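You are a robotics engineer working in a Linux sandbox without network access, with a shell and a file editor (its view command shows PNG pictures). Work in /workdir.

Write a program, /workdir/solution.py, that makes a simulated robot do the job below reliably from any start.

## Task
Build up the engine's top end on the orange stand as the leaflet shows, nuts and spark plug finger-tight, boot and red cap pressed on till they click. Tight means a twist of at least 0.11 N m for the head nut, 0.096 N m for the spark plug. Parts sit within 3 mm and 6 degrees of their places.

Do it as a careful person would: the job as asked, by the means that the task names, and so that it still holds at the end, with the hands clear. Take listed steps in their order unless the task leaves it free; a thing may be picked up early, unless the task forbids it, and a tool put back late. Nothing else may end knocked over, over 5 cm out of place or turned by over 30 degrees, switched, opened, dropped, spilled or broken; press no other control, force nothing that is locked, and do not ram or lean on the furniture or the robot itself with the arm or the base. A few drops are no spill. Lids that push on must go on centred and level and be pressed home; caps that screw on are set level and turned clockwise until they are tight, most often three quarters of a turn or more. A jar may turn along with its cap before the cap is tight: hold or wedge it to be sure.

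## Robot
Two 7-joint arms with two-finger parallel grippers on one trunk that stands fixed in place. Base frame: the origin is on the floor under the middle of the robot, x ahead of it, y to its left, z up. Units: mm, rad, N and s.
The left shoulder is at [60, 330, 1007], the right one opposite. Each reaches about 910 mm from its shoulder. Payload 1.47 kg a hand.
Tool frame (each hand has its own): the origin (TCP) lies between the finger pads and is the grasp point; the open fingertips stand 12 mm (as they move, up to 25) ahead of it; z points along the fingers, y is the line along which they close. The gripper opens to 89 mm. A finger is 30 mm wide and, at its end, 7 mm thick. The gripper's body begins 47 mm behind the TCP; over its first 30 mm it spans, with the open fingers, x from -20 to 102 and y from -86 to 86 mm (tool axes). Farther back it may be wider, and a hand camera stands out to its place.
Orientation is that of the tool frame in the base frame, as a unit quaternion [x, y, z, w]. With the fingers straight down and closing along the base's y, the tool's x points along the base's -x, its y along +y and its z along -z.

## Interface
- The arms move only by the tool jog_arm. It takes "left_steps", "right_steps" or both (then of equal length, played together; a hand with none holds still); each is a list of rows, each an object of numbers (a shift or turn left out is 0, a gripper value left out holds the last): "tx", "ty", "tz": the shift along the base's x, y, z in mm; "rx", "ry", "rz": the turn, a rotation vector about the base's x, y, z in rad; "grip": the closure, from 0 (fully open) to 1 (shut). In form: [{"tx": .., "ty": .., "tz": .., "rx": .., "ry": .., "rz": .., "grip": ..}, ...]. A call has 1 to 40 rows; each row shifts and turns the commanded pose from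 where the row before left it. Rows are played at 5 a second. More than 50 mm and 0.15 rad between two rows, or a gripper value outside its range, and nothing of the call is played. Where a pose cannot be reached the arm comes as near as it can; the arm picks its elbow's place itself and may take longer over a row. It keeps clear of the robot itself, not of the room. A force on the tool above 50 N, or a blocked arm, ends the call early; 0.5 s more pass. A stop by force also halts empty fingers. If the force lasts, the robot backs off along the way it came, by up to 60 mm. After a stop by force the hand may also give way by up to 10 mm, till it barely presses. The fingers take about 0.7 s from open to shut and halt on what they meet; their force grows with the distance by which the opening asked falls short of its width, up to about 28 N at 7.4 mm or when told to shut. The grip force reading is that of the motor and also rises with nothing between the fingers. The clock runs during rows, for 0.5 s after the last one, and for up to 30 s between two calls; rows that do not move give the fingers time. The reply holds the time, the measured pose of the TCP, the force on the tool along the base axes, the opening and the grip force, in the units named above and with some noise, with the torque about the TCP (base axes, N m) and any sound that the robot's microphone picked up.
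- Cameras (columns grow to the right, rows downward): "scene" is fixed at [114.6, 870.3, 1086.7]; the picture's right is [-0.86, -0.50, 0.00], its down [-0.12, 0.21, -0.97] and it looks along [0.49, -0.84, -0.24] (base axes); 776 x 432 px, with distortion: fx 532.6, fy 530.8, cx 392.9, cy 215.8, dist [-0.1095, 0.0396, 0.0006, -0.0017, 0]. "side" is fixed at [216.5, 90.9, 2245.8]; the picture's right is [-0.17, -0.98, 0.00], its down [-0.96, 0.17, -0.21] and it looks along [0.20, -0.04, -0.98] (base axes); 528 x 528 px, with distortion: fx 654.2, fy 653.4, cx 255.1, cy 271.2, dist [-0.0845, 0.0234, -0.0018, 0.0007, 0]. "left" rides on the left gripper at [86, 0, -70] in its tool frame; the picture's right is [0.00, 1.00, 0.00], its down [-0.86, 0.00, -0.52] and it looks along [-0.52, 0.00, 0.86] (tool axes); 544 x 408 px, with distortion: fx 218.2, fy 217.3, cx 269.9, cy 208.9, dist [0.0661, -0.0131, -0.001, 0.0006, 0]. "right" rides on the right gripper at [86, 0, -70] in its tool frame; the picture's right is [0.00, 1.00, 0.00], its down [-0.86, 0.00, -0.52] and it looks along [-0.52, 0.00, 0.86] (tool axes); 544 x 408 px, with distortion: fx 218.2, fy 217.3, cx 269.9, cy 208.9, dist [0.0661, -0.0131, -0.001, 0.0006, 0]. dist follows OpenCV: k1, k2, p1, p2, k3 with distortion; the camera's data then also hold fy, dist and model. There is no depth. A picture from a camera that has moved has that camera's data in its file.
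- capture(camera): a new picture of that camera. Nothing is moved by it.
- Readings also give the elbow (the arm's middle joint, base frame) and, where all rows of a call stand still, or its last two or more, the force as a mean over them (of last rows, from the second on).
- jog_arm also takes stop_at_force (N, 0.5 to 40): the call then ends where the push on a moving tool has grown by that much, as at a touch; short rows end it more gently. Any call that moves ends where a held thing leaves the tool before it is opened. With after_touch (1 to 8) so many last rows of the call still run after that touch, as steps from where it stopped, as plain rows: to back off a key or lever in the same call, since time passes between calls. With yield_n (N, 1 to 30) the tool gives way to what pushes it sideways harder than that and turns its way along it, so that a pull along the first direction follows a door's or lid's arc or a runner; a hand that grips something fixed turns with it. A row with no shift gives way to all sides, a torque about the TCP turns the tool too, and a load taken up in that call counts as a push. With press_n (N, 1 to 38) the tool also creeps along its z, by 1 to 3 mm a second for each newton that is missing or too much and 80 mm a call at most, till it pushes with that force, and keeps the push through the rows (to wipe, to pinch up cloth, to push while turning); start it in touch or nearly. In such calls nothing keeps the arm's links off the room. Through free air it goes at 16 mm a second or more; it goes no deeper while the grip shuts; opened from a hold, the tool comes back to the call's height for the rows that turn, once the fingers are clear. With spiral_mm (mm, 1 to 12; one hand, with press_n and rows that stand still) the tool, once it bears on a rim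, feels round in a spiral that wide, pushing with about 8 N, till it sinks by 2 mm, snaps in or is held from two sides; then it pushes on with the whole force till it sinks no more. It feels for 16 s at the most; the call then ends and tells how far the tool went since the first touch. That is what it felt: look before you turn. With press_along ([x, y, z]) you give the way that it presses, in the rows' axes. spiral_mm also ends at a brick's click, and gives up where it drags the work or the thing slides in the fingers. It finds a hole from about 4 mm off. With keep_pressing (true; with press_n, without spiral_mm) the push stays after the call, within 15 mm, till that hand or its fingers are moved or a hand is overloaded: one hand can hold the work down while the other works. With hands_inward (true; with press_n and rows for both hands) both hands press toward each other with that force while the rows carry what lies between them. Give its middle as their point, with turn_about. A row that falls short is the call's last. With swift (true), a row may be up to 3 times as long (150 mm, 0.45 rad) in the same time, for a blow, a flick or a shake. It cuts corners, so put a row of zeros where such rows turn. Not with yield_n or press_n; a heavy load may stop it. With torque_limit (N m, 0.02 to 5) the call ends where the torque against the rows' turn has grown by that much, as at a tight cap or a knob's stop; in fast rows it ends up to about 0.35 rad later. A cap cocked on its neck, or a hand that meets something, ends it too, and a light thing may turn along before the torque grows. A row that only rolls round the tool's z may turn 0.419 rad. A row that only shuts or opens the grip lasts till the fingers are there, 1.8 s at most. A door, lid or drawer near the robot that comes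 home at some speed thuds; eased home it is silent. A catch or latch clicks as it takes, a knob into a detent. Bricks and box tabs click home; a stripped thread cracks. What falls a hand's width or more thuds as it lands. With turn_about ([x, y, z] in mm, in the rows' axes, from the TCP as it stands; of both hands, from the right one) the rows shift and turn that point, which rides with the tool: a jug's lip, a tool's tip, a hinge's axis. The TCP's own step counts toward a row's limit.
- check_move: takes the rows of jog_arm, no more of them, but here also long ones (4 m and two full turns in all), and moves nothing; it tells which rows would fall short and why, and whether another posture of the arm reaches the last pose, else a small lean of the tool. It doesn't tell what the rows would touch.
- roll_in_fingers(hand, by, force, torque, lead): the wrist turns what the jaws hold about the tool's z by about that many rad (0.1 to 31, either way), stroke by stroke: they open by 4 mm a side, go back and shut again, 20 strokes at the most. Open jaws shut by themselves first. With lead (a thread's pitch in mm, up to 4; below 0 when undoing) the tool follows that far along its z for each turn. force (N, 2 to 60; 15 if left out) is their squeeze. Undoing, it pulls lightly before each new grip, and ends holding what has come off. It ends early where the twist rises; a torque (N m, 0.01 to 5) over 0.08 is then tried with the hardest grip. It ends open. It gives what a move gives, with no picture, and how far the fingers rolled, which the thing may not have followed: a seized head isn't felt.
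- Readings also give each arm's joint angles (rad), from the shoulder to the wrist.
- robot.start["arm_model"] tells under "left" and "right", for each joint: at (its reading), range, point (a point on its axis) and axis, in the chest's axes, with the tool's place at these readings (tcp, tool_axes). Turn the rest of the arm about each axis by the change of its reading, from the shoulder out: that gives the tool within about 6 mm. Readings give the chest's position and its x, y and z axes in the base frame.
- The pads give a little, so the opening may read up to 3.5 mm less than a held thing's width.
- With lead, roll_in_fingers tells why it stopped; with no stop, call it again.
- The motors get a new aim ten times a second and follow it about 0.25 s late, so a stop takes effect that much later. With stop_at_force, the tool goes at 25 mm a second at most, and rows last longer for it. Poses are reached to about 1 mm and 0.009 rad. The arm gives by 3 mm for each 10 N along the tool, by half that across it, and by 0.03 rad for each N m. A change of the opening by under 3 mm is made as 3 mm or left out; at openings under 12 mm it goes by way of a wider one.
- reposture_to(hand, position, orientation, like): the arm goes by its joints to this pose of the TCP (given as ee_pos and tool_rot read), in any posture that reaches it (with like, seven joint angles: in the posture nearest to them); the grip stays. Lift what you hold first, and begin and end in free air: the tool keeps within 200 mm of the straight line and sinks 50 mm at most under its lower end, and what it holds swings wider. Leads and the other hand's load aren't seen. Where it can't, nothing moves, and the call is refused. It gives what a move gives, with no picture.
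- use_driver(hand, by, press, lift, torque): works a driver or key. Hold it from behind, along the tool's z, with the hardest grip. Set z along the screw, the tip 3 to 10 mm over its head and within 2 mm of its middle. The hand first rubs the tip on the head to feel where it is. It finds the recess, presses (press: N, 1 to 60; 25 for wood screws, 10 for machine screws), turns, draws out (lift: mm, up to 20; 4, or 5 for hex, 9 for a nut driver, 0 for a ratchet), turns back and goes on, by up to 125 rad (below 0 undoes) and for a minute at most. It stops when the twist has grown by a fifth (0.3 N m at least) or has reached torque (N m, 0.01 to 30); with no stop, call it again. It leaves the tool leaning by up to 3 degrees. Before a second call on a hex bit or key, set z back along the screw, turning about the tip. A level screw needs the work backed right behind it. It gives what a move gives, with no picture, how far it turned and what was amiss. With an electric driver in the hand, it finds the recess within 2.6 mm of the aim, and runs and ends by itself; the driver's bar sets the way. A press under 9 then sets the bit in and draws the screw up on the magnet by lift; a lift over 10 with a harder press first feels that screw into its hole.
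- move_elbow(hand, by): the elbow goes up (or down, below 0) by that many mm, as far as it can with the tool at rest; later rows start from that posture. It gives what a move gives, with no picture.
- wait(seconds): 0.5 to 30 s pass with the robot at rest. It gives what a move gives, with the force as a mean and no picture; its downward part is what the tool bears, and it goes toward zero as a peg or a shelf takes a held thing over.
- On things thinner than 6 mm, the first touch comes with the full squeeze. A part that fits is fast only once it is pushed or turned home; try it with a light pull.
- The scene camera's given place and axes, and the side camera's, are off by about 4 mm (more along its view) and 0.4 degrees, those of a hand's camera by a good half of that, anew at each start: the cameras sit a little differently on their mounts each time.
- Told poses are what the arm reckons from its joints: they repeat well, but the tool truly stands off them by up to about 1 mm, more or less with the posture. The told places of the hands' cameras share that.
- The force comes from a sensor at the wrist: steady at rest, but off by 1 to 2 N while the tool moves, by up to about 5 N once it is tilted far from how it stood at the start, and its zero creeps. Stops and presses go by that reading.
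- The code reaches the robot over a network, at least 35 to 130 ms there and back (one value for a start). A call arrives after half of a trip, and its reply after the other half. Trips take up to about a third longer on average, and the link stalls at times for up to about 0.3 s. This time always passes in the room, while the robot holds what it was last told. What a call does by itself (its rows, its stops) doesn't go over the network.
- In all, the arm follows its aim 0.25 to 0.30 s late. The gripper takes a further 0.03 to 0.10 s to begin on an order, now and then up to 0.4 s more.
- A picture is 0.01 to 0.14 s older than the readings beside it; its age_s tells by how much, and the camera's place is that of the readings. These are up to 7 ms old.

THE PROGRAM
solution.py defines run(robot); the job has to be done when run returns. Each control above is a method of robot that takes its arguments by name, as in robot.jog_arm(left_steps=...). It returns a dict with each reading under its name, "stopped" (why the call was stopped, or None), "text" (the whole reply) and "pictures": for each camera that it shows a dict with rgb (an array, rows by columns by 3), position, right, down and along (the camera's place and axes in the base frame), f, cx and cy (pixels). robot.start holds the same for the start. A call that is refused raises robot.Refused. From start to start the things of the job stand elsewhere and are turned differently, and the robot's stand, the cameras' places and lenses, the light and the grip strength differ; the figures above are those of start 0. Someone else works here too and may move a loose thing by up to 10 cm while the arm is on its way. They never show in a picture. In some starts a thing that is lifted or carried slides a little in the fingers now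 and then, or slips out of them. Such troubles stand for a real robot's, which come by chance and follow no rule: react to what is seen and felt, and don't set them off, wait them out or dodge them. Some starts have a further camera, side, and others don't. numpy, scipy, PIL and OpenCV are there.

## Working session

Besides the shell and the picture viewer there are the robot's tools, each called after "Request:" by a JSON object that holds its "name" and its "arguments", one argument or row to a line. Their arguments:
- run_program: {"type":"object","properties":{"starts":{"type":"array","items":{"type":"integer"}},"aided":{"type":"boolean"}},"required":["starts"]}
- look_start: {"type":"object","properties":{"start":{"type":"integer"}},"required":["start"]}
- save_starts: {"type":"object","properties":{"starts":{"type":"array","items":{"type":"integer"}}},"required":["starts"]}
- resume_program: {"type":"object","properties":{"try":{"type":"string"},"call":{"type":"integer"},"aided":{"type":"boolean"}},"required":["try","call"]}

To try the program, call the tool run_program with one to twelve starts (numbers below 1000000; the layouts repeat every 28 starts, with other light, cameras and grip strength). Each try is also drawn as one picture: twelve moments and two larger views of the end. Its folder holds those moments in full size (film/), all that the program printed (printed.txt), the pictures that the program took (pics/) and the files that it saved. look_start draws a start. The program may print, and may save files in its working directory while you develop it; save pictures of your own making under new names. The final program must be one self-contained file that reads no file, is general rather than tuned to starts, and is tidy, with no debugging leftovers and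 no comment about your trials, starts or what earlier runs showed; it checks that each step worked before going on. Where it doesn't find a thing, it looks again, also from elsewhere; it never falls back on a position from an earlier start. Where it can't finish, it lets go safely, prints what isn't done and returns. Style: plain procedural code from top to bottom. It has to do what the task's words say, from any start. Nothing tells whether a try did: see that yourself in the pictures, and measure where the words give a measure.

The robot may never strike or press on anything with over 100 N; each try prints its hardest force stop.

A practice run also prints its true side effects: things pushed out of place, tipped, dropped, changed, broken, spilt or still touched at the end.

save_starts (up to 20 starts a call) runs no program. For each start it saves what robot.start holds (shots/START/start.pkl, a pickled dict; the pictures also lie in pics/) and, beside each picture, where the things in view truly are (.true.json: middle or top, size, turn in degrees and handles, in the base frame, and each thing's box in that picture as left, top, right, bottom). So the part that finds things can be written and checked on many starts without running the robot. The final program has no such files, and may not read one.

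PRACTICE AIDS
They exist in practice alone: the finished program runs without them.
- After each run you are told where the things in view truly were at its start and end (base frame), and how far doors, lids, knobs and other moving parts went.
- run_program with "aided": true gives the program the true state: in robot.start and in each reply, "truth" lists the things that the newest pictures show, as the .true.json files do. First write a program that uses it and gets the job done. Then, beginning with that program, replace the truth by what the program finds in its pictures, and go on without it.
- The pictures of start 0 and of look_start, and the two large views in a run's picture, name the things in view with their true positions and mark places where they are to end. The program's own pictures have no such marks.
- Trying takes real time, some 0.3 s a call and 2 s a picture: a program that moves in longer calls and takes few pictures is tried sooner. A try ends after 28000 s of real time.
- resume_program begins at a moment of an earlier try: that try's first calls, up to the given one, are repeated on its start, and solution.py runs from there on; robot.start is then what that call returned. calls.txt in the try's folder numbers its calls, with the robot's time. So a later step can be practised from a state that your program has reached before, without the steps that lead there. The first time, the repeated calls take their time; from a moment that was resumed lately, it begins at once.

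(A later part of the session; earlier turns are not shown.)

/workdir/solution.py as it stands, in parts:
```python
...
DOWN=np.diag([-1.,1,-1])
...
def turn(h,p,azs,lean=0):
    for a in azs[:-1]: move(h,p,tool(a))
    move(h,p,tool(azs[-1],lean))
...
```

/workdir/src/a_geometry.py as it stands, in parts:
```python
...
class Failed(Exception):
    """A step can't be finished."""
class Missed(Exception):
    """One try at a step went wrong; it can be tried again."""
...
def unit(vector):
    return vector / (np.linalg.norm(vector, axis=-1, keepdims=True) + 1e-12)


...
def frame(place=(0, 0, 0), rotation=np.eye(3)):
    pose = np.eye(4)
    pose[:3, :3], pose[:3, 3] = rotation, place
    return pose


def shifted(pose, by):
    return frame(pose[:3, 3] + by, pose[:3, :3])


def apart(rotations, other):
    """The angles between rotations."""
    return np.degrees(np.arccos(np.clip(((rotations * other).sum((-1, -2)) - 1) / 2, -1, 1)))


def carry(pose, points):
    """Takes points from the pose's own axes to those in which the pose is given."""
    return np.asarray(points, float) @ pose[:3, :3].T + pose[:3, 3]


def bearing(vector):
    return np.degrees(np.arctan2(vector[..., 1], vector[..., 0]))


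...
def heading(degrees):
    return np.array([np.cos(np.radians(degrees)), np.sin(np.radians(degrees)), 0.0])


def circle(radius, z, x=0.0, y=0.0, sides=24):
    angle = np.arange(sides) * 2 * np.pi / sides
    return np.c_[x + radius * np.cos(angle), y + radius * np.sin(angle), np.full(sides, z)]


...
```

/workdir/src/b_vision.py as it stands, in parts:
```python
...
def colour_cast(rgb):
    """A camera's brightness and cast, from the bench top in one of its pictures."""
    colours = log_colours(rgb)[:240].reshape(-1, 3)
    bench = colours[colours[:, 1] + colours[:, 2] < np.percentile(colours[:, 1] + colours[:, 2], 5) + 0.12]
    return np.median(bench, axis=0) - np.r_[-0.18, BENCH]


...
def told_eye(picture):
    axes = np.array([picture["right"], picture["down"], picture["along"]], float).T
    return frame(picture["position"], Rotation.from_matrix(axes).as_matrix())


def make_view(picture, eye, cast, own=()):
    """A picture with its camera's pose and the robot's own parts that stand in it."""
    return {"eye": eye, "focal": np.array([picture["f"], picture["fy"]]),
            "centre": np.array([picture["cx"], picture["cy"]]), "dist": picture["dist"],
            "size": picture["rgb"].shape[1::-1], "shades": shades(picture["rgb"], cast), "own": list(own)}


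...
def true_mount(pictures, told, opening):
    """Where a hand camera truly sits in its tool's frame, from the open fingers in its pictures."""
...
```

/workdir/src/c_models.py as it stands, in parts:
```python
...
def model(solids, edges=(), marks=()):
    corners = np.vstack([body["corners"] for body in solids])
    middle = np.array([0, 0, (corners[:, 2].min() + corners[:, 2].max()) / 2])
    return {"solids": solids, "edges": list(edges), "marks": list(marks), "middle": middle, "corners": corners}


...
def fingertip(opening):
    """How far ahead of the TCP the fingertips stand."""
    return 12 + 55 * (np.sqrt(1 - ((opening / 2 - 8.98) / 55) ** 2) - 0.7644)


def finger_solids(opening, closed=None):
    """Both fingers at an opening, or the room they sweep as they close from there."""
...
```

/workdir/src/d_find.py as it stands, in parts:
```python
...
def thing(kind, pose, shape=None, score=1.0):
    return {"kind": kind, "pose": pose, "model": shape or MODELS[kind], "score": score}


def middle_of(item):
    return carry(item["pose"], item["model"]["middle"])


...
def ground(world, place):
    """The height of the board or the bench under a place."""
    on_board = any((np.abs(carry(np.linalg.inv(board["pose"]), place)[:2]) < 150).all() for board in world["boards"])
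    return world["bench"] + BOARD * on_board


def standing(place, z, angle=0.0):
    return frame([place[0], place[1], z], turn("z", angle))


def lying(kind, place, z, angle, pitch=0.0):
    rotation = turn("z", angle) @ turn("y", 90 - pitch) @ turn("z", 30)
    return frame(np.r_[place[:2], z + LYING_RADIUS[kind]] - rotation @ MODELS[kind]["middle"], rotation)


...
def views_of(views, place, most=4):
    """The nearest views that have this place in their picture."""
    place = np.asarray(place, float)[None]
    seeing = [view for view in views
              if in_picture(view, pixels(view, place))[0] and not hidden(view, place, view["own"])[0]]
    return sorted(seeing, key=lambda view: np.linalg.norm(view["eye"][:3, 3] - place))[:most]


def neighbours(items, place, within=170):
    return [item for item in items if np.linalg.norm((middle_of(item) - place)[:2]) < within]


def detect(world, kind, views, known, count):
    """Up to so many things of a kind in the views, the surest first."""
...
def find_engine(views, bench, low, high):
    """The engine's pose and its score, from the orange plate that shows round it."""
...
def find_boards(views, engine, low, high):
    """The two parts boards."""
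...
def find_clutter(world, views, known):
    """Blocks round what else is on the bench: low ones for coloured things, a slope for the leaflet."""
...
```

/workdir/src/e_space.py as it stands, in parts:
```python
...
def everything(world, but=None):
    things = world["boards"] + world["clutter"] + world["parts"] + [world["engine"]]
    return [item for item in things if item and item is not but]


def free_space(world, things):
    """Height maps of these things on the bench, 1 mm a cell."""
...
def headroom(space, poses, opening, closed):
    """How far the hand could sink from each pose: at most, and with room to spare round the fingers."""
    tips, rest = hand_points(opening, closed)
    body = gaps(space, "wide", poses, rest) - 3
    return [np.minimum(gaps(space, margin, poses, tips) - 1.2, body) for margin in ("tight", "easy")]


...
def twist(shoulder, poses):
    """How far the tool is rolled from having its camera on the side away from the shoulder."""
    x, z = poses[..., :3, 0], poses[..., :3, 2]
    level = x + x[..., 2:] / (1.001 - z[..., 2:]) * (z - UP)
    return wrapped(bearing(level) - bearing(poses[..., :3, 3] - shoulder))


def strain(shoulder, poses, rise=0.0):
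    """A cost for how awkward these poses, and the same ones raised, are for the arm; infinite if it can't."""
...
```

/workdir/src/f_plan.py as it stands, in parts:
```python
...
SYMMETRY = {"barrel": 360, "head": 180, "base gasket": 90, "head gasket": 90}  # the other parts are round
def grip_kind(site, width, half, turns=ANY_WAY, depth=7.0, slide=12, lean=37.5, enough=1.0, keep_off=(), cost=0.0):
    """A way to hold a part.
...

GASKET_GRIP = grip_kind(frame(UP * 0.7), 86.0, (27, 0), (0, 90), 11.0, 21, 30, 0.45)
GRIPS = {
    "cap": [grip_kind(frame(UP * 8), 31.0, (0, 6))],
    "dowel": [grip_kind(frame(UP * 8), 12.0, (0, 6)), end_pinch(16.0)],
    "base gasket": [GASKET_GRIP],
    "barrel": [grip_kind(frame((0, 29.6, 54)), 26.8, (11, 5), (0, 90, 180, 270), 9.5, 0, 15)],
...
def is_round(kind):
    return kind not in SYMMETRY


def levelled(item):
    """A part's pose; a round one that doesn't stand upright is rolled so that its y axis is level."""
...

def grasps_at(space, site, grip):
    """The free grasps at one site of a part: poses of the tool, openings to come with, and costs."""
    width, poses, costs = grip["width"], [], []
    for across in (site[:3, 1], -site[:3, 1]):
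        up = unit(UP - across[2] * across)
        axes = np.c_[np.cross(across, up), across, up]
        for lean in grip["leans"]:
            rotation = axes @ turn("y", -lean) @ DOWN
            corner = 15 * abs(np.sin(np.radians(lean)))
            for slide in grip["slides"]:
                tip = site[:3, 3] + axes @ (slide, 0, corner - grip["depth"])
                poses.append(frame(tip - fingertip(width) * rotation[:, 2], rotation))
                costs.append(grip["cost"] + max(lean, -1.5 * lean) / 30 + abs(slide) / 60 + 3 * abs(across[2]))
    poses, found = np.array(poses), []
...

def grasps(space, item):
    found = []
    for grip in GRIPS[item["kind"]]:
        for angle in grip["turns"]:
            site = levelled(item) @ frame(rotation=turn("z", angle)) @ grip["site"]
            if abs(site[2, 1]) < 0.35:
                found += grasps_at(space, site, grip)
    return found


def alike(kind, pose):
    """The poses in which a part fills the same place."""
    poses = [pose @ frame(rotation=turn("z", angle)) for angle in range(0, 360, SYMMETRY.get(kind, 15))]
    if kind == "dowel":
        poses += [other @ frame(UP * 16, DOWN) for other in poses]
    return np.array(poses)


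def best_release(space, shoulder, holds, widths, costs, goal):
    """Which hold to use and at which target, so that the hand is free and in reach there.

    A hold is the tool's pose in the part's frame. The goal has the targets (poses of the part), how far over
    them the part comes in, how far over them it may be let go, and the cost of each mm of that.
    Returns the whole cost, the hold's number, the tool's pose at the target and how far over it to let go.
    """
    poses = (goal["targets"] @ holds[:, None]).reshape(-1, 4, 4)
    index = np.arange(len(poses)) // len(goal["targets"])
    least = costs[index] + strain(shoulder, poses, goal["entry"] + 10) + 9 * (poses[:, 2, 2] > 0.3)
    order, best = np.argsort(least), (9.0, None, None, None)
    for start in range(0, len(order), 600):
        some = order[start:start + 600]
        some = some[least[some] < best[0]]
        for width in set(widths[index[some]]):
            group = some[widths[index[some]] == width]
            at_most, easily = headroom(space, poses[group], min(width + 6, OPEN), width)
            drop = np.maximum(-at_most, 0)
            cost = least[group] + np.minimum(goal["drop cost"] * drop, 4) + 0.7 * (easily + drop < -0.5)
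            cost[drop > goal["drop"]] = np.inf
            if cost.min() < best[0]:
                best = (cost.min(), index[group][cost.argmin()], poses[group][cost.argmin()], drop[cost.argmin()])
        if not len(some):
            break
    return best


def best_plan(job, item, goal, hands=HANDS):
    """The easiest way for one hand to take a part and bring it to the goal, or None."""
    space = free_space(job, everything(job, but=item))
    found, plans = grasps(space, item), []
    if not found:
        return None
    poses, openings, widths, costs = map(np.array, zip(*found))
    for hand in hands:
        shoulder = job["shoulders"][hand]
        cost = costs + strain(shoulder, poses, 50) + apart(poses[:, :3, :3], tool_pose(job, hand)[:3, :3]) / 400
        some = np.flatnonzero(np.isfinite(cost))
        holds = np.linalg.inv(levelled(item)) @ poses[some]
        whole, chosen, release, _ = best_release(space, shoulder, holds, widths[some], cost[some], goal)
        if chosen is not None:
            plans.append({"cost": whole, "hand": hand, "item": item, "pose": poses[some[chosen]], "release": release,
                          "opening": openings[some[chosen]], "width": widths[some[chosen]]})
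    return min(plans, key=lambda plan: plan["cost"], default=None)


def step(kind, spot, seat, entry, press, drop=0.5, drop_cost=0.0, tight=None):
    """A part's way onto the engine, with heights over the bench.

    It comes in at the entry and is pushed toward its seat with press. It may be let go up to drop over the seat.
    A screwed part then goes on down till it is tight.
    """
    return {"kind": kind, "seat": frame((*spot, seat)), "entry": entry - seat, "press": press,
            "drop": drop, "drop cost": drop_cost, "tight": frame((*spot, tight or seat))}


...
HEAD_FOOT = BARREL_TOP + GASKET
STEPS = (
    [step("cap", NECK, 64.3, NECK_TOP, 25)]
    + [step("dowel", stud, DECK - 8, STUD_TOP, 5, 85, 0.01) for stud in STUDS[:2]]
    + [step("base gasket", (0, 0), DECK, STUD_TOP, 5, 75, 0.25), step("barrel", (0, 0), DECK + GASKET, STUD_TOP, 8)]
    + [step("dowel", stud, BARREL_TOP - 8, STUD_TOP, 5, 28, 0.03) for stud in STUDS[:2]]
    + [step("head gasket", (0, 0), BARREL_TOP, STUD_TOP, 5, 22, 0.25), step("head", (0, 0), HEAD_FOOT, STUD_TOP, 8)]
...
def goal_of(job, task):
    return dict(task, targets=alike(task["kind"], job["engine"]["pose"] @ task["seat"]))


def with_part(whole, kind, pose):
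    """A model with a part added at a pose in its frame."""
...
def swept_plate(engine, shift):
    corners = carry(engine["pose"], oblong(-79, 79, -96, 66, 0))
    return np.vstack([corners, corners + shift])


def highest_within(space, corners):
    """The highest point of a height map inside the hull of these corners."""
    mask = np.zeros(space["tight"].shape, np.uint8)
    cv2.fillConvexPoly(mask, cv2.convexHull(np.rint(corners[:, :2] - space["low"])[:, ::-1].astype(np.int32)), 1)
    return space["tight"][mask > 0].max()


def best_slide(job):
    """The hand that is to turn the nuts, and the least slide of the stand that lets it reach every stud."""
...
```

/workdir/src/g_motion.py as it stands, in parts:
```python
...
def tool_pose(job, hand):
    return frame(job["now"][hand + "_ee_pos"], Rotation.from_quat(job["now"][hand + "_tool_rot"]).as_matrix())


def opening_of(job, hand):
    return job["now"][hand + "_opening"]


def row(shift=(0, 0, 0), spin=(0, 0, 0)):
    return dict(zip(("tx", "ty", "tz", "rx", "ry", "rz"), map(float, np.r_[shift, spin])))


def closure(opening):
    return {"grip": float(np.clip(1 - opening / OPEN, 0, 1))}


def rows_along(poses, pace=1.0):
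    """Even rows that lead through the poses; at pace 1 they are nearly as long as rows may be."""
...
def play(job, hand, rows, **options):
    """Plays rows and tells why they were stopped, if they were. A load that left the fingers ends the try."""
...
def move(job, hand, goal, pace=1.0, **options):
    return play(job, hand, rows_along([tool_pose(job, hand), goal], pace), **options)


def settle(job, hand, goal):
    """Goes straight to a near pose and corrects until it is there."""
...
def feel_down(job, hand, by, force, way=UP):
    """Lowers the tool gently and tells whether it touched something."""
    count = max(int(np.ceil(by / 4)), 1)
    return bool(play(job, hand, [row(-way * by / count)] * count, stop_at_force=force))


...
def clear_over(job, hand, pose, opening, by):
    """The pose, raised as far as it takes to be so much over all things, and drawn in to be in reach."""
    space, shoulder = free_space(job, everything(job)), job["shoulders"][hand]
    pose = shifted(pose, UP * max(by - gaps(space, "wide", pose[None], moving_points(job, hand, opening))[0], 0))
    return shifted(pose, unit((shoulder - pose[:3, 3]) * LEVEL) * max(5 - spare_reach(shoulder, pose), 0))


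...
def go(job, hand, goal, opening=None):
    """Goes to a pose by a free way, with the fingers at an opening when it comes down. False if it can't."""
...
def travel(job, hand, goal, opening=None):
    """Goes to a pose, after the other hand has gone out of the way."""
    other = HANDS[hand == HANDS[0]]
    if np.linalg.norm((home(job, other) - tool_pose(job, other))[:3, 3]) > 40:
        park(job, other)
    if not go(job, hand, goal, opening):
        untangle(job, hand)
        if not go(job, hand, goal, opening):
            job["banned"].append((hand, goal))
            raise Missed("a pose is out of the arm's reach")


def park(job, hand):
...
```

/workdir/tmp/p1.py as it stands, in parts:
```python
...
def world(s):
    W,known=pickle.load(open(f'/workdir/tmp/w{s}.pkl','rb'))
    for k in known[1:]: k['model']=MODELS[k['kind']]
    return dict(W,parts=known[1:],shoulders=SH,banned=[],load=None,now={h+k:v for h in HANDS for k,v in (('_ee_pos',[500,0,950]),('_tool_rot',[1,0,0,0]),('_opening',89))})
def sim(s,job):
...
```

View /workdir/tmp/a.png

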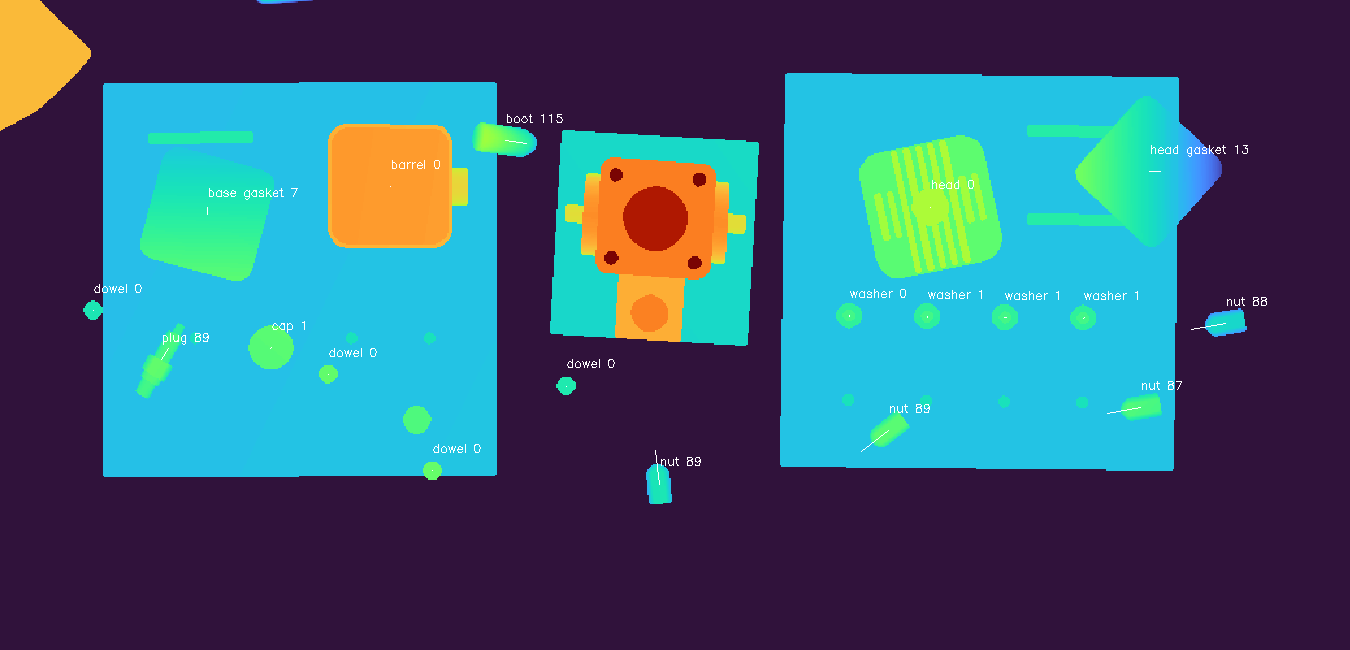

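```bash
cd /workdir/src; df -h /workdir | tail -1; python - <<'E'
p='f_plan.py';s=open(p).read()
s=s.replace('''GASKET_GRIP = grip_kind(frame(UP * 0.7), 86.0, (27, 0), (0, 90), 11.0, 21, 30, 0.45)
''','''GASKET_GRIPS = [grip_kind(frame(UP * 0.7), 86.0, (27, 0), (0, 90), 11.0, 21, 30, 0.45),
                grip_kind(frame((0, 32.4, 0.7)), 21.2, (13, 0), (0, 90, 180, 270), 6.0, 0, 7.5, cost=1.0)]
''').replace('[GASKET_GRIP]','GASKET_GRIPS')
s=s.replace('''def grasps_at(space, site, grip):''','''def grasps_at(space, site, up, grip):''').replace('''        up = unit(UP - across[2] * across)
''','')
s=s.replace('''            if abs(site[2, 1]) < 0.35:
                found += grasps_at(space, site, grip)''','''            up = unit(UP - site[2, 1] * site[:3, 1]) if is_round(item["kind"]) else site[:3, 2]
            if abs(site[2, 1]) < 0.35:
                found += grasps_at(space, site, up, grip)''')
s=s.replace('''def grasps(space, item):
    found = []''','''def grasps(space, item, like=None):
    """The free grasps of a part; with like, only those that close much as that pose of the tool does."""
    found = []''')
s=s.replace('''            if abs(site[2, 1]) < 0.35:
''','''            if abs(site[2, 1]) < 0.35 and (like is None or abs(site[:3, 1] @ like[:3, 1]) > 0.97):
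''')
s=s.replace('''def alike(kind, pose):''','''def alike(kind, pose, steps=15):''').replace('SYMMETRY.get(kind, 15)','SYMMETRY.get(kind, steps)')
s=s.replace('''def best_release(space, shoulder, holds, widths, costs, goal):''','''def awkwardness(job, hand, poses, rise):
    """The arm's strain at these poses; infinite near a pose that it has failed to reach."""
    cost = strain(job["shoulders"][hand], poses, rise)
    for pose in job["banned"][hand]:
        near = np.linalg.norm((poses - pose)[:, :2, 3], axis=1) < 50
        cost[near & (apart(poses[:, :3, :3], pose[:3, :3]) < 20)] = np.inf
    return cost


def best_release(job, space, hand, holds, widths, costs, goal):''')
s=s.replace('''strain(shoulder, poses, goal["entry"] + 10)''','''awkwardness(job, hand, poses, goal["entry"] + 10)''')
a=s.index('def best_plan');b=s.index('def step(')
s=s[:a]+'''def best_plan(job, item, goal, hands=HANDS, like=None):
    """The easiest way for one hand to take a part and bring it to the goal, or None.

    With like, the tool is to take it turned much as in that pose.
    """
    space = free_space(job, everything(job, but=item))
    found, plans = grasps(space, item, like), []
    if not found:
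        return None
    poses, openings, widths, costs = map(np.array, zip(*found))
    for hand in hands:
        turning = apart(poses[:, :3, :3], tool_pose(job, hand)[:3, :3])
        cost = costs + awkwardness(job, hand, poses, 50) + turning / 400
        some = np.flatnonzero(np.isfinite(cost) & (like is None or apart(poses[:, :3, :3], like[:3, :3]) < 18))
        holds = np.linalg.inv(levelled(item)) @ poses[some]
        whole, chosen, release, _ = best_release(job, space, hand, holds, widths[some], cost[some], goal)
        if chosen is not None:
            plans.append({"cost": whole, "hand": hand, "item": item, "pose": poses[some[chosen]], "release": release,
                          "opening": openings[some[chosen]], "width": widths[some[chosen]]})
    return min(plans, key=lambda plan: plan["cost"], default=None)


'''+s[b:]
s+='''

def resting(item):
    """How a part would rest flat at the origin, its far end or its x axis toward +x."""
    kind = item["kind"]
    return lying(kind, np.zeros(3), 0, 0) if kind in LYING_RADIUS and abs(item["pose"][2, 2]) < 0.8 else np.eye(4)


def goal_aside(job, item):
    """Free places on the boards where a part can be laid down, to be taken more easily from there."""
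    space, places = free_space(job, everything(job, but=item)), []
    free = np.abs(space["wide"] - job["bench"] - BOARD) < 1
    room = cv2.distanceTransform(free.astype(np.uint8), cv2.DIST_L2, 5)
    size = np.abs(item["model"]["corners"] - item["model"]["middle"]).max()
    for board, _ in itertools.product(job["boards"], range(2)):
        cells = np.argwhere(room > size + 8)
        offsets = cells + space["low"] - board["pose"][:2, 3]
        merit = np.minimum(room[tuple(cells.T)], size + 25) - 0.1 * offsets[:, 0] - 99 * (np.abs(offsets).max(1) > 150)
        if len(cells):
            best = cells[merit.argmax()]
            places.append(np.r_[best + space["low"], job["bench"] + BOARD])
            cv2.circle(room, best[::-1].tolist(), 50, 0, -1)
    rest = levelled(dict(item, pose=resting(item)))
    angles = range(-90, 91, 30) if rest[2, 2] < 0.8 else range(0, 360, 30)
    targets = [frame(place, turn("z", angle)) @ rest for place in places for angle in angles]
    return {"targets": np.reshape(targets, (-1, 4, 4)), "entry": 30, "drop": 4.0, "drop cost": 0.3}
'''
open(p,'w').write(s)
p='g_motion.py';s=open(p).read()
s=s.replace('job["banned"].append((hand, goal))','job["banned"][hand].append(goal)')
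open(p,'w').write(s)
p='/workdir/tmp/p1.py';s=open(p).read()
s=s.replace("banned=[]","banned={'left':[],'right':[]}")
open(p,'w').write(s)
E
cat > h_look.py <<'E'

# ---------------------------------------------------------------- looking

def snapshot(job, hand):
    """A hand camera's picture, with the fingers as they stand in it."""
    picture = call(job, "capture", camera=hand)["pictures"][hand]
    fingers = thing("fingers", tool_pose(job, hand), model(finger_solids(max(opening_of(job, hand), 4))))
    return {"hand": hand, "picture": picture, "own": [fingers]}


def view_of(job, shot):
    camera = job["cameras"][shot["hand"]]
    return make_view(shot["picture"], told_eye(shot["picture"]) @ camera["fix"], camera["cast"], shot["own"])


def look(job, hand):
    return view_of(job, snapshot(job, hand))


def look_down(job, hand, place):
    """A picture straight down from a place of the camera, or from as near to it as is free."""
    rotation = turn("z", bearing(place - job["shoulders"][hand]) / 2) @ turn("y", -31) @ DOWN
    pose = frame(place - rotation @ (86, 0, -70), rotation)
    travel(job, hand, clear_over(job, hand, pose, OPEN, 30), OPEN)
    return snapshot(job, hand)


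def calibrate(job, hand, shots):
    """Learns how a hand's camera truly sits and what cast it has, from pictures with open fingers."""
    pictures = [shot["picture"] for shot in shots]
    told = np.linalg.inv(shots[0]["own"][0]["pose"]) @ told_eye(pictures[0])
    job["cameras"][hand] = {"fix": np.linalg.inv(told) @ true_mount(pictures, told, 88.8),
                            "cast": np.median([colour_cast(picture["rgb"]) for picture in pictures], axis=0)}


def find_stand(job):
    """Finds the engine on its stand, and with it the bench's height, from high up."""
    for hand, offset in (("left", (540, -240, 125)), ("right", (540, 240, 125)),
                         ("left", (470, 0, 150)), ("right", (470, 0, 150))):
        shot = look_down(job, hand, job["shoulders"][hand] + offset)
        job["cameras"].setdefault(hand, {"fix": np.eye(4), "cast": colour_cast(shot["picture"]["rgb"])})
        view = view_of(job, shot)
        low = np.round(view["eye"][:2, 3]) - (280, 400)
        for bench in job["bench"] + np.array([0, -20, 20, -40, 40]):
            pose, score = find_engine([view], bench, low, low + (680, 800))
            if score > 0.5:
                return frame(pose[:3, 3], turn("z", bearing(pose[:3, 0]))), shot
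    raise Failed("the engine's stand can't be found")


def sight_engine(job, views, anchor=(0, 0, STUD_TOP), sure=0.3):
    """Brings the engine's pose up to date, so that it is truest at the anchor. False if it isn't seen there."""
    engine = job["engine"]
    others = neighbours(job["parts"], engine["pose"][:3, 3])
    if job["load"]:
        others.append(dict(job["load"], pose=tool_pose(job, job["load"]["hand"]) @ job["load"]["pose"]))
    pose, score, _ = fit(engine["model"], engine["pose"], views, [4, 4, 0.3, 0.1, 0.1, 3], others)
    if score < sure:
        return False
    rotation = turn("z", bearing(pose[:3, 0]))
    engine["pose"] = frame(np.r_[(carry(pose, anchor) - rotation @ anchor)[:2], job["bench"]], rotation)
    return True


def sweep(job, offset=(0, 0, 0)):
    """Pictures of the whole work place, by each hand of its side."""
    shots = []
    for hand, side in (("left", 1), ("right", -1)):
        spots = [(15, 0, 300), (20, 170, 265), (20, 370, 265), (-190, 370, 265), (-190, 170, 265), (-170, 0, 300)]
        for spot in spots if hand == "left" else spots[1:-1]:
            shots.append(look_down(job, hand, job["centre"] + np.multiply(spot, (1, side, 1)) + offset))
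    return shots


def lacking(job, kind):
    """How many parts of a kind are still to be fitted but haven't been found."""
    return sum(task["kind"] == kind for task in job["to do"]) - sum(item["kind"] == kind for item in job["parts"])


def find_parts(job, views):
    """Finds anew all the parts that are still to be fitted."""
    job["parts"] = []
    for kind in WANTED:
        wanted = lacking(job, kind)
        for item in detect(job, kind, views, job["parts"] + [job["engine"]], wanted + 3) if wanted else []:
            mistaken = any(other["kind"] == kind and np.linalg.norm(middle_of(other) - middle_of(item)) < 10
                           for other in job["mistakes"])
            if lacking(job, kind) and not mistaken:
                job["parts"].append(dict(item, views=views_of(views, middle_of(item), 3)))


def search(job, views=()):
    """Looks over the work place, from other places each time, until every part that is needed is found."""
    views = list(views)
    for offset in ((60, 60, 40), (-50, -70, 60), (0, 110, 90)):
        if views and not any(lacking(job, kind) for kind in WANTED):
            return
        views += [view_of(job, shot) for shot in sweep(job, offset)]
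        find_parts(job, views)


def survey(job):
    """Finds the engine, the boards, the parts and what else is on the bench."""
    pose, overview = find_stand(job)
    job.update(engine=thing("engine", pose), centre=pose[:3, 3], bench=pose[2, 3],
               low=np.round(pose[:2, 3]) - (400, 620), high=np.round(pose[:2, 3]) + (360, 620))
    shots = sweep(job)
    for hand in HANDS:
        calibrate(job, hand, [shot for shot in shots if shot["hand"] == hand])
    views = [view_of(job, shot) for shot in shots + [overview]]
    pose = fit(MODELS["engine"], pose, views, [4, 4, 4, 0.05, 0.05, 3])[0]
    job.update(engine=thing("engine", frame(pose[:3, 3], turn("z", bearing(pose[:3, 0])))), bench=pose[2, 3])
    job["boards"] = find_boards(views, job["engine"], job["low"], job["high"])
    find_parts(job, views)
    job["clutter"] = find_clutter(job, views, job["parts"] + [job["engine"]])
    search(job, views)


def other_poses(job, item):
    """How else a part could lie where it was seen, with how far off each guess may be and how likely it is."""
    kind, pose, place = item["kind"], item["pose"], middle_of(item)
    free, flat = [3, 3, 3, 10, 10, 10], [3, 3, 0.05, 0.1, 0.1, 10]
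    options = [(pose, free, 0.0)]
    if kind == "barrel":
        options += [(pose @ frame(rotation=turn("z", angle)), free, -0.01) for angle in (90, 180, 270)]
    if kind in SYMMETRY:
        return options
    floors = {ground(job, place + 8 * heading(way)) for way in range(0, 360, 45)}
    if abs(pose[2, 2]) > 0.8 or kind not in LYING_RADIUS:
        return options + [(standing(place, z + 8 * (kind == "washer" and pose[2, 3] > z + 4)), flat, 0.04) for z in floors]
    options.append((pose @ frame(2 * item["model"]["middle"], DOWN), free, 0.0))
    return options + [(lying(kind, place, z, bearing(pose[:3, 2]) + turned), flat, 0.04)
                      for z in floors for turned in (0, 180)]


def look_again(job, hand, item):
    """Brings a part's pose up to date with a near picture. Ends the try if the part isn't there any more."""
    view, shape = look(job, hand), item["model"]
    known = [other for other in job["parts"] + [job["engine"]] if other is not item]
    near, level = neighbours(known, middle_of(item)), [4, 4, 0.05, 0.1, 0.1, 8]
    score = fit(shape, item["pose"], [view], level, near)[1]
    if score < 0.5:
        fresh = detect(job, item["kind"], [view], known, 1)
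        if fresh and fresh[0]["score"] > score + 0.12:
            moved = np.linalg.norm(middle_of(fresh[0]) - middle_of(item)) > 6
            item.update(fresh[0], views=[] if moved else item["views"])
            near = neighbours(known, middle_of(item))
        elif score < LEAST_SCORE:
            job["parts"] = [other for other in job["parts"] if other is not item]
            job["mistakes"].append(item)
            raise Missed(f"the {item['kind']} isn't where it was seen")
    item["views"] = item["views"][:2] + item["views"][2:][-1:] + [view]
    fits = [(fit(shape, guess, item["views"], spread, near, (4, 3, 2, 2)), bonus)
            for guess, spread, bonus in other_poses(job, item)]
    pose = max(fits, key=lambda result: result[0][1] + result[1])[0][0]
    item["pose"], item["score"], _ = fit(shape, pose, [view], level, near, (4, 3, 2, 2))


def sight_load(job, view):
    """Corrects how the load sits in the fingers, where the view clearly shows that it has shifted."""
    load = job["load"]
    to_tool = np.linalg.inv(tool_pose(job, load["hand"]))
    view = dict(view, eye=to_tool @ view["eye"], own=[dict(view["own"][0], pose=np.eye(4))])
    before = fit(load["model"], load["pose"], [view], [0.3, 0.3, 0.3, 0.3, 0.3, 0.3], spans=(2, 2))[1]
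    pose, score, _ = fit(load["model"], load["pose"], [view], [3, 0.3, 3, 1, 8, 1], spans=(9, 6, 4, 3, 2, 2))
    if score > before + 0.1 or (load["kind"] in SYMMETRY and score > max(before - 0.02, 0.4)):
        load["pose"] = pose


def seen_at(job, kind, seat, views):
    """The part that the views show at or near a seat, or None."""
    others = [job["engine"]] + neighbours(job["parts"], seat[:3, 3])
    fits = [fit(MODELS[kind], shifted(seat, UP * higher), views, [1, 1, 3, 3, 3, 2], others, (4, 3, 2, 2))
            for higher in (0, 8)]
    pose, score, in_sight = max(fits, key=lambda result: result[1])
    return dict(thing(kind, pose, score=score), views=list(views)) if score > LEAST_SCORE and in_sight > 0.1 else None
E
cat > i_steps.py <<'E'

# ---------------------------------------------------------------- handling the parts

def approach(job, plan, goal):
    """Brings the hand over a part, looking at it from nearer each time. Returns the plan as it then stands."""
    item, height = plan["item"], 60
    for _ in range(6):
        hand, pose, opening = plan["hand"], plan["pose"], plan["opening"]
        if height > 30:
            travel(job, hand, clear_over(job, hand, shifted(pose, UP * height), opening, 15), opening)
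        else:
            above = shifted(pose, UP * height)
            move(job, hand, frame(np.r_[above[:2, 3], tool_pose(job, hand)[2, 3]], above[:3, :3]), 0.7)
            if feel_down(job, hand, tool_pose(job, hand)[2, 3] - above[2, 3], 5):
                move(job, hand, shifted(tool_pose(job, hand), UP * 20))
        look_again(job, hand, item)
        plan = best_plan(job, item, goal, [hand], pose) or best_plan(job, item, goal)
        if plan is None:
            raise Missed(f"the {item['kind']} can't be taken as it lies")
        near = (plan["hand"] == hand and apart(plan["pose"][:3, :3], pose[:3, :3]) < 18
                and np.linalg.norm((plan["pose"] - pose)[:2, 3]) < 16)
        if near and height < 60:
            return plan
        height = 24 if near else 60
    raise Missed(f"the {item['kind']} can't be made out")


def pick(job, plan, goal):
    """Takes a part and lifts it."""
    plan = approach(job, plan, goal)
    hand, item, pose, width = plan["hand"], plan["item"], plan["pose"], plan["width"]
    way = unit(UP - pose[2, 1] * pose[:3, 1])
    if abs(opening_of(job, hand) - plan["opening"]) > 2:
        play(job, hand, [closure(plan["opening"])])
    settle(job, hand, shifted(pose, 22 * way))
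    feel_down(job, hand, 22, 4, way)
    if (tool_pose(job, hand) - pose)[2, 3] > 2.5:
        move(job, hand, shifted(pose, 40 * way), 0.4)
        raise Missed(f"the fingers met something beside the {item['kind']}")
    asked = width - 7 if width > 80 else 0
    hold = np.linalg.inv(tool_pose(job, hand)) @ pose
    hold = frame(hold[:3, 3] * [1, 0, 1]) @ np.linalg.inv(pose) @ levelled(item)
    play(job, hand, [closure(asked)])
    if not max(asked + 2.5, width - 7) < opening_of(job, hand) < width + 3:
        play(job, hand, [closure(plan["opening"])] + [row(10 * way)] * 4)
        raise Missed(f"the fingers didn't get hold of the {item['kind']}")
    job["parts"] = [other for other in job["parts"] if other is not item]
    job["load"] = dict(thing(item["kind"], hold), hand=hand, width=width, asked=asked)
    play(job, hand, [row(8 * way)] * 2 + [row(15 * UP)] * 2)


def release_pose(job, goal):
    """The tool's best pose for bringing its load to one of the goal's targets."""
    load = job["load"]
    pose = best_release(job, free_space(job, everything(job)), load["hand"], np.linalg.inv(load["pose"])[None],
                        np.array([load["width"]]), np.zeros(1), goal)[2]
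    if pose is None:
        raise Missed(f"the {load['kind']} can't be put down as it is held")
    return pose


def let_go(job, rise):
    """Opens the fingers a little and lifts them off the load. Returns where that was let go."""
    load, job["load"] = job["load"], None
    hand = load["hand"]
    pose = tool_pose(job, hand) @ load["pose"]
    count = int(rise // 12) + 1
    play(job, hand, [closure(load["width"] + 7), row(), row(4 * UP)] + [row(rise / count * UP)] * count)
    return pose


def lay_down(job, goal):
    """Lays the load on a free place of a board."""
    load = job["load"]
    pose = release_pose(job, goal)
    travel(job, load["hand"], shifted(pose, 25 * UP))
    feel_down(job, load["hand"], 26, 3)
    target = pose @ load["pose"]
    let_go(job, 35)
    job["parts"].append(dict(thing(load["kind"], target), views=[]))


def set_aside(job, item):
    """Moves a part to where it is out of the way and easy to take."""
    goal = goal_aside(job, item)
    plan = best_plan(job, item, goal)
    if plan is None:
        return False
    pick(job, plan, goal)
    lay_down(job, goal_aside(job, job["load"] | {"pose": item["pose"]}))
    return True


def line_up(job, task):
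    """Brings the load just over its place, by sight. Returns the tool's pose at the seat and where to let go."""
    load, over = job["load"], UP * (task["entry"] + 8)
    hand, pose = load["hand"], release_pose(job, goal_of(job, task))
    for _ in range(3):
        travel(job, hand, shifted(pose, over))
        view = look(job, hand)
        sight_load(job, view)
        if not sight_engine(job, [view], task["seat"][:3, 3] + UP * task["entry"]):
            raise Missed("the engine isn't where it was seen")
        poses = alike(task["kind"], job["engine"]["pose"] @ task["seat"], 1) @ np.linalg.inv(load["pose"])
        before, pose = pose, poses[apart(poses[:, :3, :3], pose[:3, :3]).argmin()]
        if np.linalg.norm((pose - before)[:3, 3]) < 5 and apart(pose[:3, :3], before[:3, :3]) < 4:
            break
    settle(job, hand, shifted(pose, over - 2 * UP))
    room = headroom(free_space(job, everything(job)), pose[None], min(load["width"] + 6, OPEN), load["width"])[0][0]
    return pose, float(np.clip(-room, 0, task["drop"]))


def feel_round(job, hand, press):
    """Feels for the hole under the load and pushes it in. Returns the reply."""
    return call(job, "jog_arm", **{hand + "_steps": [row()] * 3}, press_n=press, spiral_mm=3, press_along=[0, 0, -1])


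def lower(job, task, seat_z, drop):
    """Lowers the load toward its seat, feeling round where it bears on a rim. Tells whether it got there."""
    hand, kind = job["load"]["hand"], task["kind"]
    loose = kind in ("dowel", "washer") or drop > 9
    level = seat_z + (drop if loose else min(drop, 3.5))
    last = np.inf
    for _ in range(8):
        height = tool_pose(job, hand)[2, 3]
        touched = feel_down(job, hand, height - (level if loose else seat_z - 3), 2 if kind == "washer" else 4)
        height = tool_pose(job, hand)[2, 3]
        if task["press"] > 20 and touched:
            if "snap" in feel_round(job, hand, task["press"])["text"]:
                return True
        elif height < level + 2:
            return True
        elif not task["press"]:
            return False
        elif last - height < 1.5:
            in_hole = feel_round(job, hand, task["press"])["stopped"]
            sunk = height - tool_pose(job, hand)[2, 3]
            if tool_pose(job, hand)[2, 3] < level + (4 if in_hole and sunk < 1 else 2):
                return True
            if sunk < 1:
                return False
        if task["press"] > 20 and touched and height - tool_pose(job, hand)[2, 3] < 1:
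            return tool_pose(job, hand)[2, 3] < level + 2
        last = height
    return False


def put(job, task):
    """Brings the load into its place on the engine and lets go of it."""
    hand = job["load"]["hand"]
    for _ in range(3):
        pose, drop = line_up(job, task)
        if lower(job, task, pose[2, 3], drop):
            let_go(job, min(pose[2, 3] + task["entry"] + 35 - tool_pose(job, hand)[2, 3], 70))
            return hand
        now = tool_pose(job, hand)
        move(job, hand, shifted(now, UP * (pose[2, 3] + task["entry"] + 8 - now[2, 3])), 0.3)
    raise Missed(f"the {task['kind']} doesn't go into its place")


def check_seat(job, hand, task, seat):
    """Looks whether a part sits at a seat (a pose in the engine's frame); else it is a loose part again."""
    kind, views, found = task["kind"], [], None
    for offset in (None, (-45, 0, 310), (0, 60, 310)):
        place = job["engine"]["pose"][:3, 3]
        views.append(look(job, hand) if offset is None else view_of(job, look_down(job, hand, place + offset)))
        sight_engine(job, views[-1:])
        target = job["engine"]["pose"] @ seat
        found = seen_at(job, kind, target, views)
        if found and np.linalg.norm((found["pose"] - target)[:3, 3]) < 3 and found["pose"][2, 2] > 0.994:
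            return
    if found:
        job["parts"].append(found)
    raise Missed(f"the {kind} isn't seen in its place")


def screw_down(job, task):
    """Turns a nut or the plug clockwise with the fingers, stroke by stroke, until it is tight."""
    hand, opening = job["turner"], 23 if task["kind"] == "nut" else 27
    sign, shoulder = (1 if hand == "left" else -1), job["shoulders"][hand]
    tips = job["bench"] + HEAD_FOOT + HEAD + 4.2
    above = carry(job["engine"]["pose"] @ task["seat"], UP * (2 * MODELS[task["kind"]]["middle"][2] + 6))
    rotation = turn("z", bearing(above - shoulder) + 40) @ DOWN
    travel(job, hand, frame(above + UP * fingertip(opening), rotation), opening)
    check_seat(job, hand, task, task["seat"])
    above[:2] = (job["engine"]["pose"] @ task["seat"])[:2, 3]
    hover = frame(above + UP * fingertip(opening), rotation)
    if np.linalg.norm((hover - tool_pose(job, hand))[:3, 3]) > 8:
        travel(job, hand, hover, opening)
    settle(job, hand, hover)
    feel_down(job, hand, above[2] - tips, 4)
    twisted = 0.0
    for _ in range(12 if tool_pose(job, hand)[2, 3] < tips + fingertip(opening) + 4 else 0):
        back = 2.65 - sign * job["now"][hand + "_joint angles"][6]
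        count = int(abs(back) // 0.415) + 1
        play(job, hand, [closure(opening)] + [row(spin=UP * back / count)] * count + [row(), closure(0)])
        if opening_of(job, hand) < 9:
            break
        if play(job, hand, [row(spin=UP * -0.415)] * 13, torque_limit=0.12):
            play(job, hand, [row(spin=UP * -0.05)] * 3)
            twisted = job["now"][hand + "_moment"][2]
            if twisted > 0.15:
                break
    count = int((above[2] - tips) // 10) + 1
    play(job, hand, [closure(opening), row()] + [row(10 * UP)] * count)
    if twisted <= 0.15:
        raise Failed(f"the {task['kind']} doesn't get tight")
    check_seat(job, hand, task, task["tight"])


def choose(job, task):
    """The plan for the easiest of the parts that a step could use, or None."""
    goal, plans = goal_of(job, task), []
    for item in sorted((item for item in job["parts"] if item["kind"] == task["kind"]), key=lambda item: -item["score"]):
        plans += [plan for plan in [best_plan(job, item, goal)] if plan]
        if plans and plans[-1]["cost"] < 3:
            break
    return min(plans, key=lambda plan: plan["cost"], default=None)


def make_room(job, task):
    """Lays aside a part that can't be fitted as it lies, or else a neighbour that is in the fingers' way."""
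    stuck = [item for item in job["parts"] if item["kind"] == task["kind"]]
    beside = [other for item in stuck for other in neighbours(job["parts"], middle_of(item), 75)
              if is_round(other["kind"]) and other["kind"] != "washer"]
    if not any(set_aside(job, item) for item in (stuck if is_round(task["kind"]) else []) + beside):
        raise Missed(f"the {task['kind']} can't be taken as it lies")


def do_step(job, task):
    """Fits one part, trying again where a try goes wrong."""
    for _ in range(8):
        try:
            if job["load"]:
                lay_down(job, goal_aside(job, dict(job["load"], pose=job["load"]["rested"])))
            if not any(item["kind"] == task["kind"] for item in job["parts"]):
                search(job)
            if not any(item["kind"] == task["kind"] for item in job["parts"]):
                raise Failed(f"no {task['kind']} can be found")
            plan = choose(job, task)
            if plan is None:
                make_room(job, task)
                continue
            pick(job, plan, goal_of(job, task))
            hand = put(job, task)
            if task["kind"] in ("nut", "plug"):
                screw_down(job, task)
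            else:
                check_seat(job, hand, task, task["seat"])
            job["engine"]["model"] = with_part(job["engine"]["model"], task["kind"], task["tight"])
            return
        except Missed as reason:
            print(f"{reason}; trying again")
    raise Failed(f"the {task['kind']} couldn't be fitted")


def slide_stand(job, shift):
    """Draws the stand nearer by the engine's piston."""
    engine, options = job["engine"], []
    for hand, angle, (lean, z) in itertools.product(HANDS, range(0, 360, 90), ((0, 118), (10, 120), (20, 130))):
        pose = engine["pose"] @ frame(UP * z, turn("z", angle) @ turn("y", -lean) @ DOWN)
        options.append((awkwardness(job, hand, pose[None], 198 - z)[0] + lean / 15, hand, pose, 198 - z))
    _, hand, pose, over = min(options, key=lambda option: option[0])
    travel(job, hand, shifted(pose, UP * over), 62)
    before = engine["pose"]
    sight_engine(job, [look(job, hand)], (0, 0, 117))
    pose = engine["pose"] @ np.linalg.inv(before) @ pose
    settle(job, hand, shifted(pose, UP * over))
    feel_down(job, hand, over, 6)
    play(job, hand, [closure(0)])
    start = tool_pose(job, hand)
    if start[2, 3] < pose[2, 3] + 6 and 42 < opening_of(job, hand) < 52:
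        move(job, hand, shifted(start, shift + 4 * unit(shift)), 0.2)
        engine["pose"] = shifted(engine["pose"], (tool_pose(job, hand) - start)[:3, 3] * LEVEL)
        move(job, hand, shifted(tool_pose(job, hand), -3 * unit(shift)))
    play(job, hand, [closure(62), row()] + [row(UP * over / 6)] * 6)
    sight_engine(job, [look(job, hand)])


def bring_in_reach(job):
    """Makes sure that one hand can stand straight over every stud, as it must to turn the nuts."""
    for _ in range(6):
        job["turner"], shift = best_slide(job)
        if np.linalg.norm(shift) < 8:
            return
        way = swept_plate(job["engine"], shift)
        in_way = [item for item in job["parts"] if highest_within(free_space(job, [item]), way) > job["bench"] + 1]
        try:
            if not in_way:
                slide_stand(job, shift)
            elif not set_aside(job, in_way[0]):
                return
        except Missed as reason:
            print(f"{reason}; trying again")


def finish(job):
    """Lays down what is still held and takes both hands clear."""
    try:
        if job["load"]:
            lay_down(job, goal_aside(job, dict(job["load"], pose=job["load"]["rested"])))
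        for hand in HANDS:
            park(job, hand)
    except (Missed, job["robot"].Refused) as reason:
        print(f"the hands can't be taken clear: {reason}")


def run(robot):
    chest = np.array(robot.start["chest position"], float)
    job = {"robot": robot, "now": dict(robot.start), "load": None, "cameras": {}, "to do": list(STEPS),
           "shoulders": {"left": chest + (60, 330, 0), "right": chest + (60, -330, 0)},
           "banned": {hand: [] for hand in HANDS}, "mistakes": [],
           "bench": chest[2] - 267, "low": np.array([0.0, -700.0]), "high": np.array([1000.0, 700.0]),
           "engine": None, "boards": [], "clutter": [], "parts": []}
    try:
        survey(job)
        bring_in_reach(job)
        while job["to do"]:
            do_step(job, job["to do"][0])
            print(f"fitted: {job['to do'].pop(0)['kind']}")
    except (Failed, Missed, robot.Refused) as reason:
        print(f"stopped: {reason}")
        print("not done: " + ", ".join(task["kind"] for task in job["to do"]))
    finish(job)
E
python - <<'E'
p='/workdir/src/i_steps.py';s=open(p).read()
s=s.replace('hand=hand, width=width, asked=asked)','hand=hand, width=width, asked=asked, rested=item["pose"])')
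s=s.replace('''def lay_down(job, goal):
    """Lays the load on a free place of a board."""
    load = job["load"]
    pose = release_pose(job, goal)
''','''def lay_down(job):
    """Lays the load on a free place of a board."""
    load = job["load"]
    pose = release_pose(job, goal_aside(job, dict(load, pose=load["rested"])))
''')
s=s.replace('''lay_down(job, goal_aside(job, job["load"] | {"pose": item["pose"]}))''','lay_down(job)').replace('''lay_down(job, goal_aside(job, dict(job["load"], pose=job["load"]["rested"])))''','lay_down(job)')
open(p,'w').write(s)
E
cat > /workdir/dev/hooks.py <<'E'

# ======== DEV ========
import pickle as _pk, time as _time, traceback as _tb
np.set_printoptions(precision=1, suppress=True, linewidth=220)
_LOG = open('log.txt', 'a', buffering=1); _S = {'n': 0, 'depth': 0, 'looks': 0, 'truth': {}, 'T0': _time.time()}
_NAMES = {'barrel': 'cylinder barrel', 'head': 'cylinder head', 'nut': 'head nut', 'washer': 'copper washer', 'dowel': 'hollow dowel', 'plug': 'spark plug', 'boot': 'plug boot', 'cap': 'filler cap', 'engine': 'crankcase'}
def _log(*a): print(' ' * _S['depth'], *a, file=_LOG)
_print = print
def print(*a, **k):
    if not k: _print('##', *a, file=_LOG)
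    if k or not a[0].startswith('fitted'): _print(*a, **k)
def _slim(x):
    if isinstance(x, dict): return {k: _slim(v) for k, v in x.items() if k not in ('robot', 'pictures', 'views', 'arm_model', 'shades')} if 'solids' not in x else x
    if isinstance(x, list): return [_slim(v) for v in x]
    return x
def _true(kind, place):
    c = [t for t in _S['truth'].get('now', []) if t['name'] == _NAMES.get(kind, kind)]
    if not c: return ''
    t = min(c, key=lambda t: np.linalg.norm(t['centre'] - place)); return 'T%s y%d t%d' % (np.array(t['centre']), t['yaw'], t['tilt'])
def _pose(p): return '%s az%.1f tilt%.1f' % (p[:3, 3], bearing(p[:3, 2] if abs(p[2, 2]) < .8 else p[:3, 0]), np.degrees(np.arccos(np.clip(p[2, 2], -1, 1))))
_call = call
def call(job, control, **a):
    r = _call(job, control, **a); _S['job'] = job
    if 'truth' in r: _S['truth']['now'] = r['truth']
    h = a.get('hand') or a.get('camera') or ('left' if 'left_steps' in a else 'right'); n = job['now']
    if control != 'capture':
        x = ' | '.join(l for l in r['text'].split('\n') if not l.startswith(('left_', 'right_', 'time', 'chest', 'left joints', 'right joints', 'truth'))).split('; the commanded')[0]
        p = tool_pose(job, h)
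        _log('.%.0f %s %s%d' % (n['time'], h[0], control[0], len(a.get(h + '_steps', ''))), p[:3, 3], 'ln%.0f tw%.0f' % (np.degrees(np.arccos(np.clip(-p[2, 2], -1, 1))), twist(job['shoulders'][h], p)), 'F', n[h + '_ft_force'], 'Mz', n[h + '_moment'][2], 'op', n[h + '_opening'], 'J', np.array(n[h + '_joint angles'][4:]), x.replace('the force on the tool changed by as much as was asked', 'FORCE')[:200])
    return r
_snapshot = snapshot
def snapshot(job, hand):
    s = _snapshot(job, hand); _S['looks'] += 1
    st = _tb.extract_stack(); why = [f.name for f in st if f.name in ('sweep', 'find_stand', 'look_again', 'line_up', 'check_seat', 'slide_stand', 'screw_down')]
    pic = dict(s['picture'], rgb=cv2.imencode('.png', s['picture']['rgb'])[1])
    _pk.dump(dict(shot=dict(s, picture=pic), job=_slim(job), why=why, truth=_S['truth'].get('now'), item=_slim(_S.get('item'))), open('look%03d.pkl' % _S['looks'], 'wb'))
    _log('look', _S['looks'], why[-1:])
    return s
def _wrap(name, before=None, after=None):
    f = globals()[name]
    def g(*a, **k):
        if before: before(*a, **k)
        _S['depth'] += 1
        try: r = f(*a, **k)
        finally: _S['depth'] -= 1
        if after: after(r, *a, **k)
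        return r
    globals()[name] = g
_fit = fit
def fit(*a, **k):
    r = _fit(*a, **k); _S.setdefault('fits', []).append(r); del _S['fits'][:-4]; return r
def _parts(job):
    for it in job['parts']: _log('  ', it['kind'], '%.2f' % it['score'], middle_of(it), _pose(it['pose']).split('] ')[1])
_wrap('survey', None, lambda r, job: (_log('SURVEY', _pose(job['engine']['pose']), job['now']['time']), _parts(job), _pk.dump(_slim(job), open('world.pkl', 'wb'))))
_wrap('search', lambda job, v=(): _log('search', {k: lacking(job, k) for k in WANTED if lacking(job, k)}))
_wrap('do_step', lambda job, t: (_log('STEP', len(STEPS) - len(job['to do']), t['kind'], 't', job['now']['time'], 'real %.0f' % (_time.time() - _S['T0'])), _pk.dump(_slim(job), open('step%02d.pkl' % (len(STEPS) - len(job['to do'])), 'wb'))))
_wrap('look_again', lambda job, h, it: (_S.update(item=it), _S.update(was=middle_of(it))), lambda r, job, h, it: _log('again', it['kind'], '%.2f' % it['score'], middle_of(it), _pose(it['pose']).split('] ')[1], 'd', middle_of(it) - _S['was'], _true(it['kind'], middle_of(it))))
_wrap('best_plan', None, lambda r, job, it, *a: _log('plan', it['kind'], r and '%s c%.1f %s op%.0f w%.0f' % (r['hand'], r['cost'], r['pose'][:3, 3], r['opening'], r['width'])))
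_wrap('sight_load', lambda job, v: _S.update(was=job['load']['pose']), lambda r, job, v: _log('load %.2f>%.2f' % (_S['fits'][-2][1], _S['fits'][-1][1]), 'd', carry(_S['fits'][-1][0], job['load']['model']['middle']) - carry(_S['was'], job['load']['model']['middle']), 'a%.1f' % apart(_S['fits'][-1][0][:3, :3], _S['was'][:3, :3]), 'taken' * (job['load']['pose'] is not _S['was']), carry(tool_pose(job, job['load']['hand']) @ job['load']['pose'], job['load']['model']['middle']), _true(job['load']['kind'], tool_pose(job, job['load']['hand'])[:3, 3])))
_wrap('sight_engine', None, lambda r, job, *a: _log('engine %.2f' % _S['fits'][-1][1], _pose(job['engine']['pose']), 'raw', _pose(_S['fits'][-1][0])))
_wrap('seen_at', None, lambda r, job, k, seat, v: _log('seen', k, ['%.2f/%.2f' % f[1:] for f in _S['fits'][-2:]], r and ((r['pose'] - seat)[:3, 3], _pose(r['pose']).split('] ')[1]), _true(k, seat[:3, 3])))
_wrap('lower', lambda job, t, z, d: _log('lower to %.1f drop %.1f' % (z, d)), lambda r, *a: _log('lowered', r))
_wrap('falls_short', None, lambda r, job, h, p: r and _log('SHORT', job['robot'].check_move(**{h + '_steps': rows_along(p, 3.0)[:40]})['text'][:230], _pose(p[-1])))
for _n in ('untangle', 'set_aside', 'slide_stand', 'screw_down', 'lay_down'): _wrap(_n, lambda *a, _n=_n: _log(_n.upper()))
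E
cat > /workdir/build.py <<'E'
import sys,glob
s=''.join(open(f).read() for f in sorted(glob.glob('/workdir/src/[a-z]_*.py')))
if len(sys.argv)>1: s+=open('/workdir/dev/hooks.py').read()+''.join(open('/workdir/dev/%s.py'%m).read() for m in sys.argv[1:] if m!='log')
compile(s,'solution.py','exec');open('/workdir/solution.py','w').write(s);print(len(s.split('\n')),'lines')
E
cat > /workdir/dev/survey.py <<'E'
def bring_in_reach(job): raise Failed('survey only')
def finish(job): pass
E
cd /workdir; python build.py survey; python -m pyflakes solution.py 2>/dev/null | head
```

```text
/dev/vda        252G  1.9G   80G   3% /
1811 lines
```

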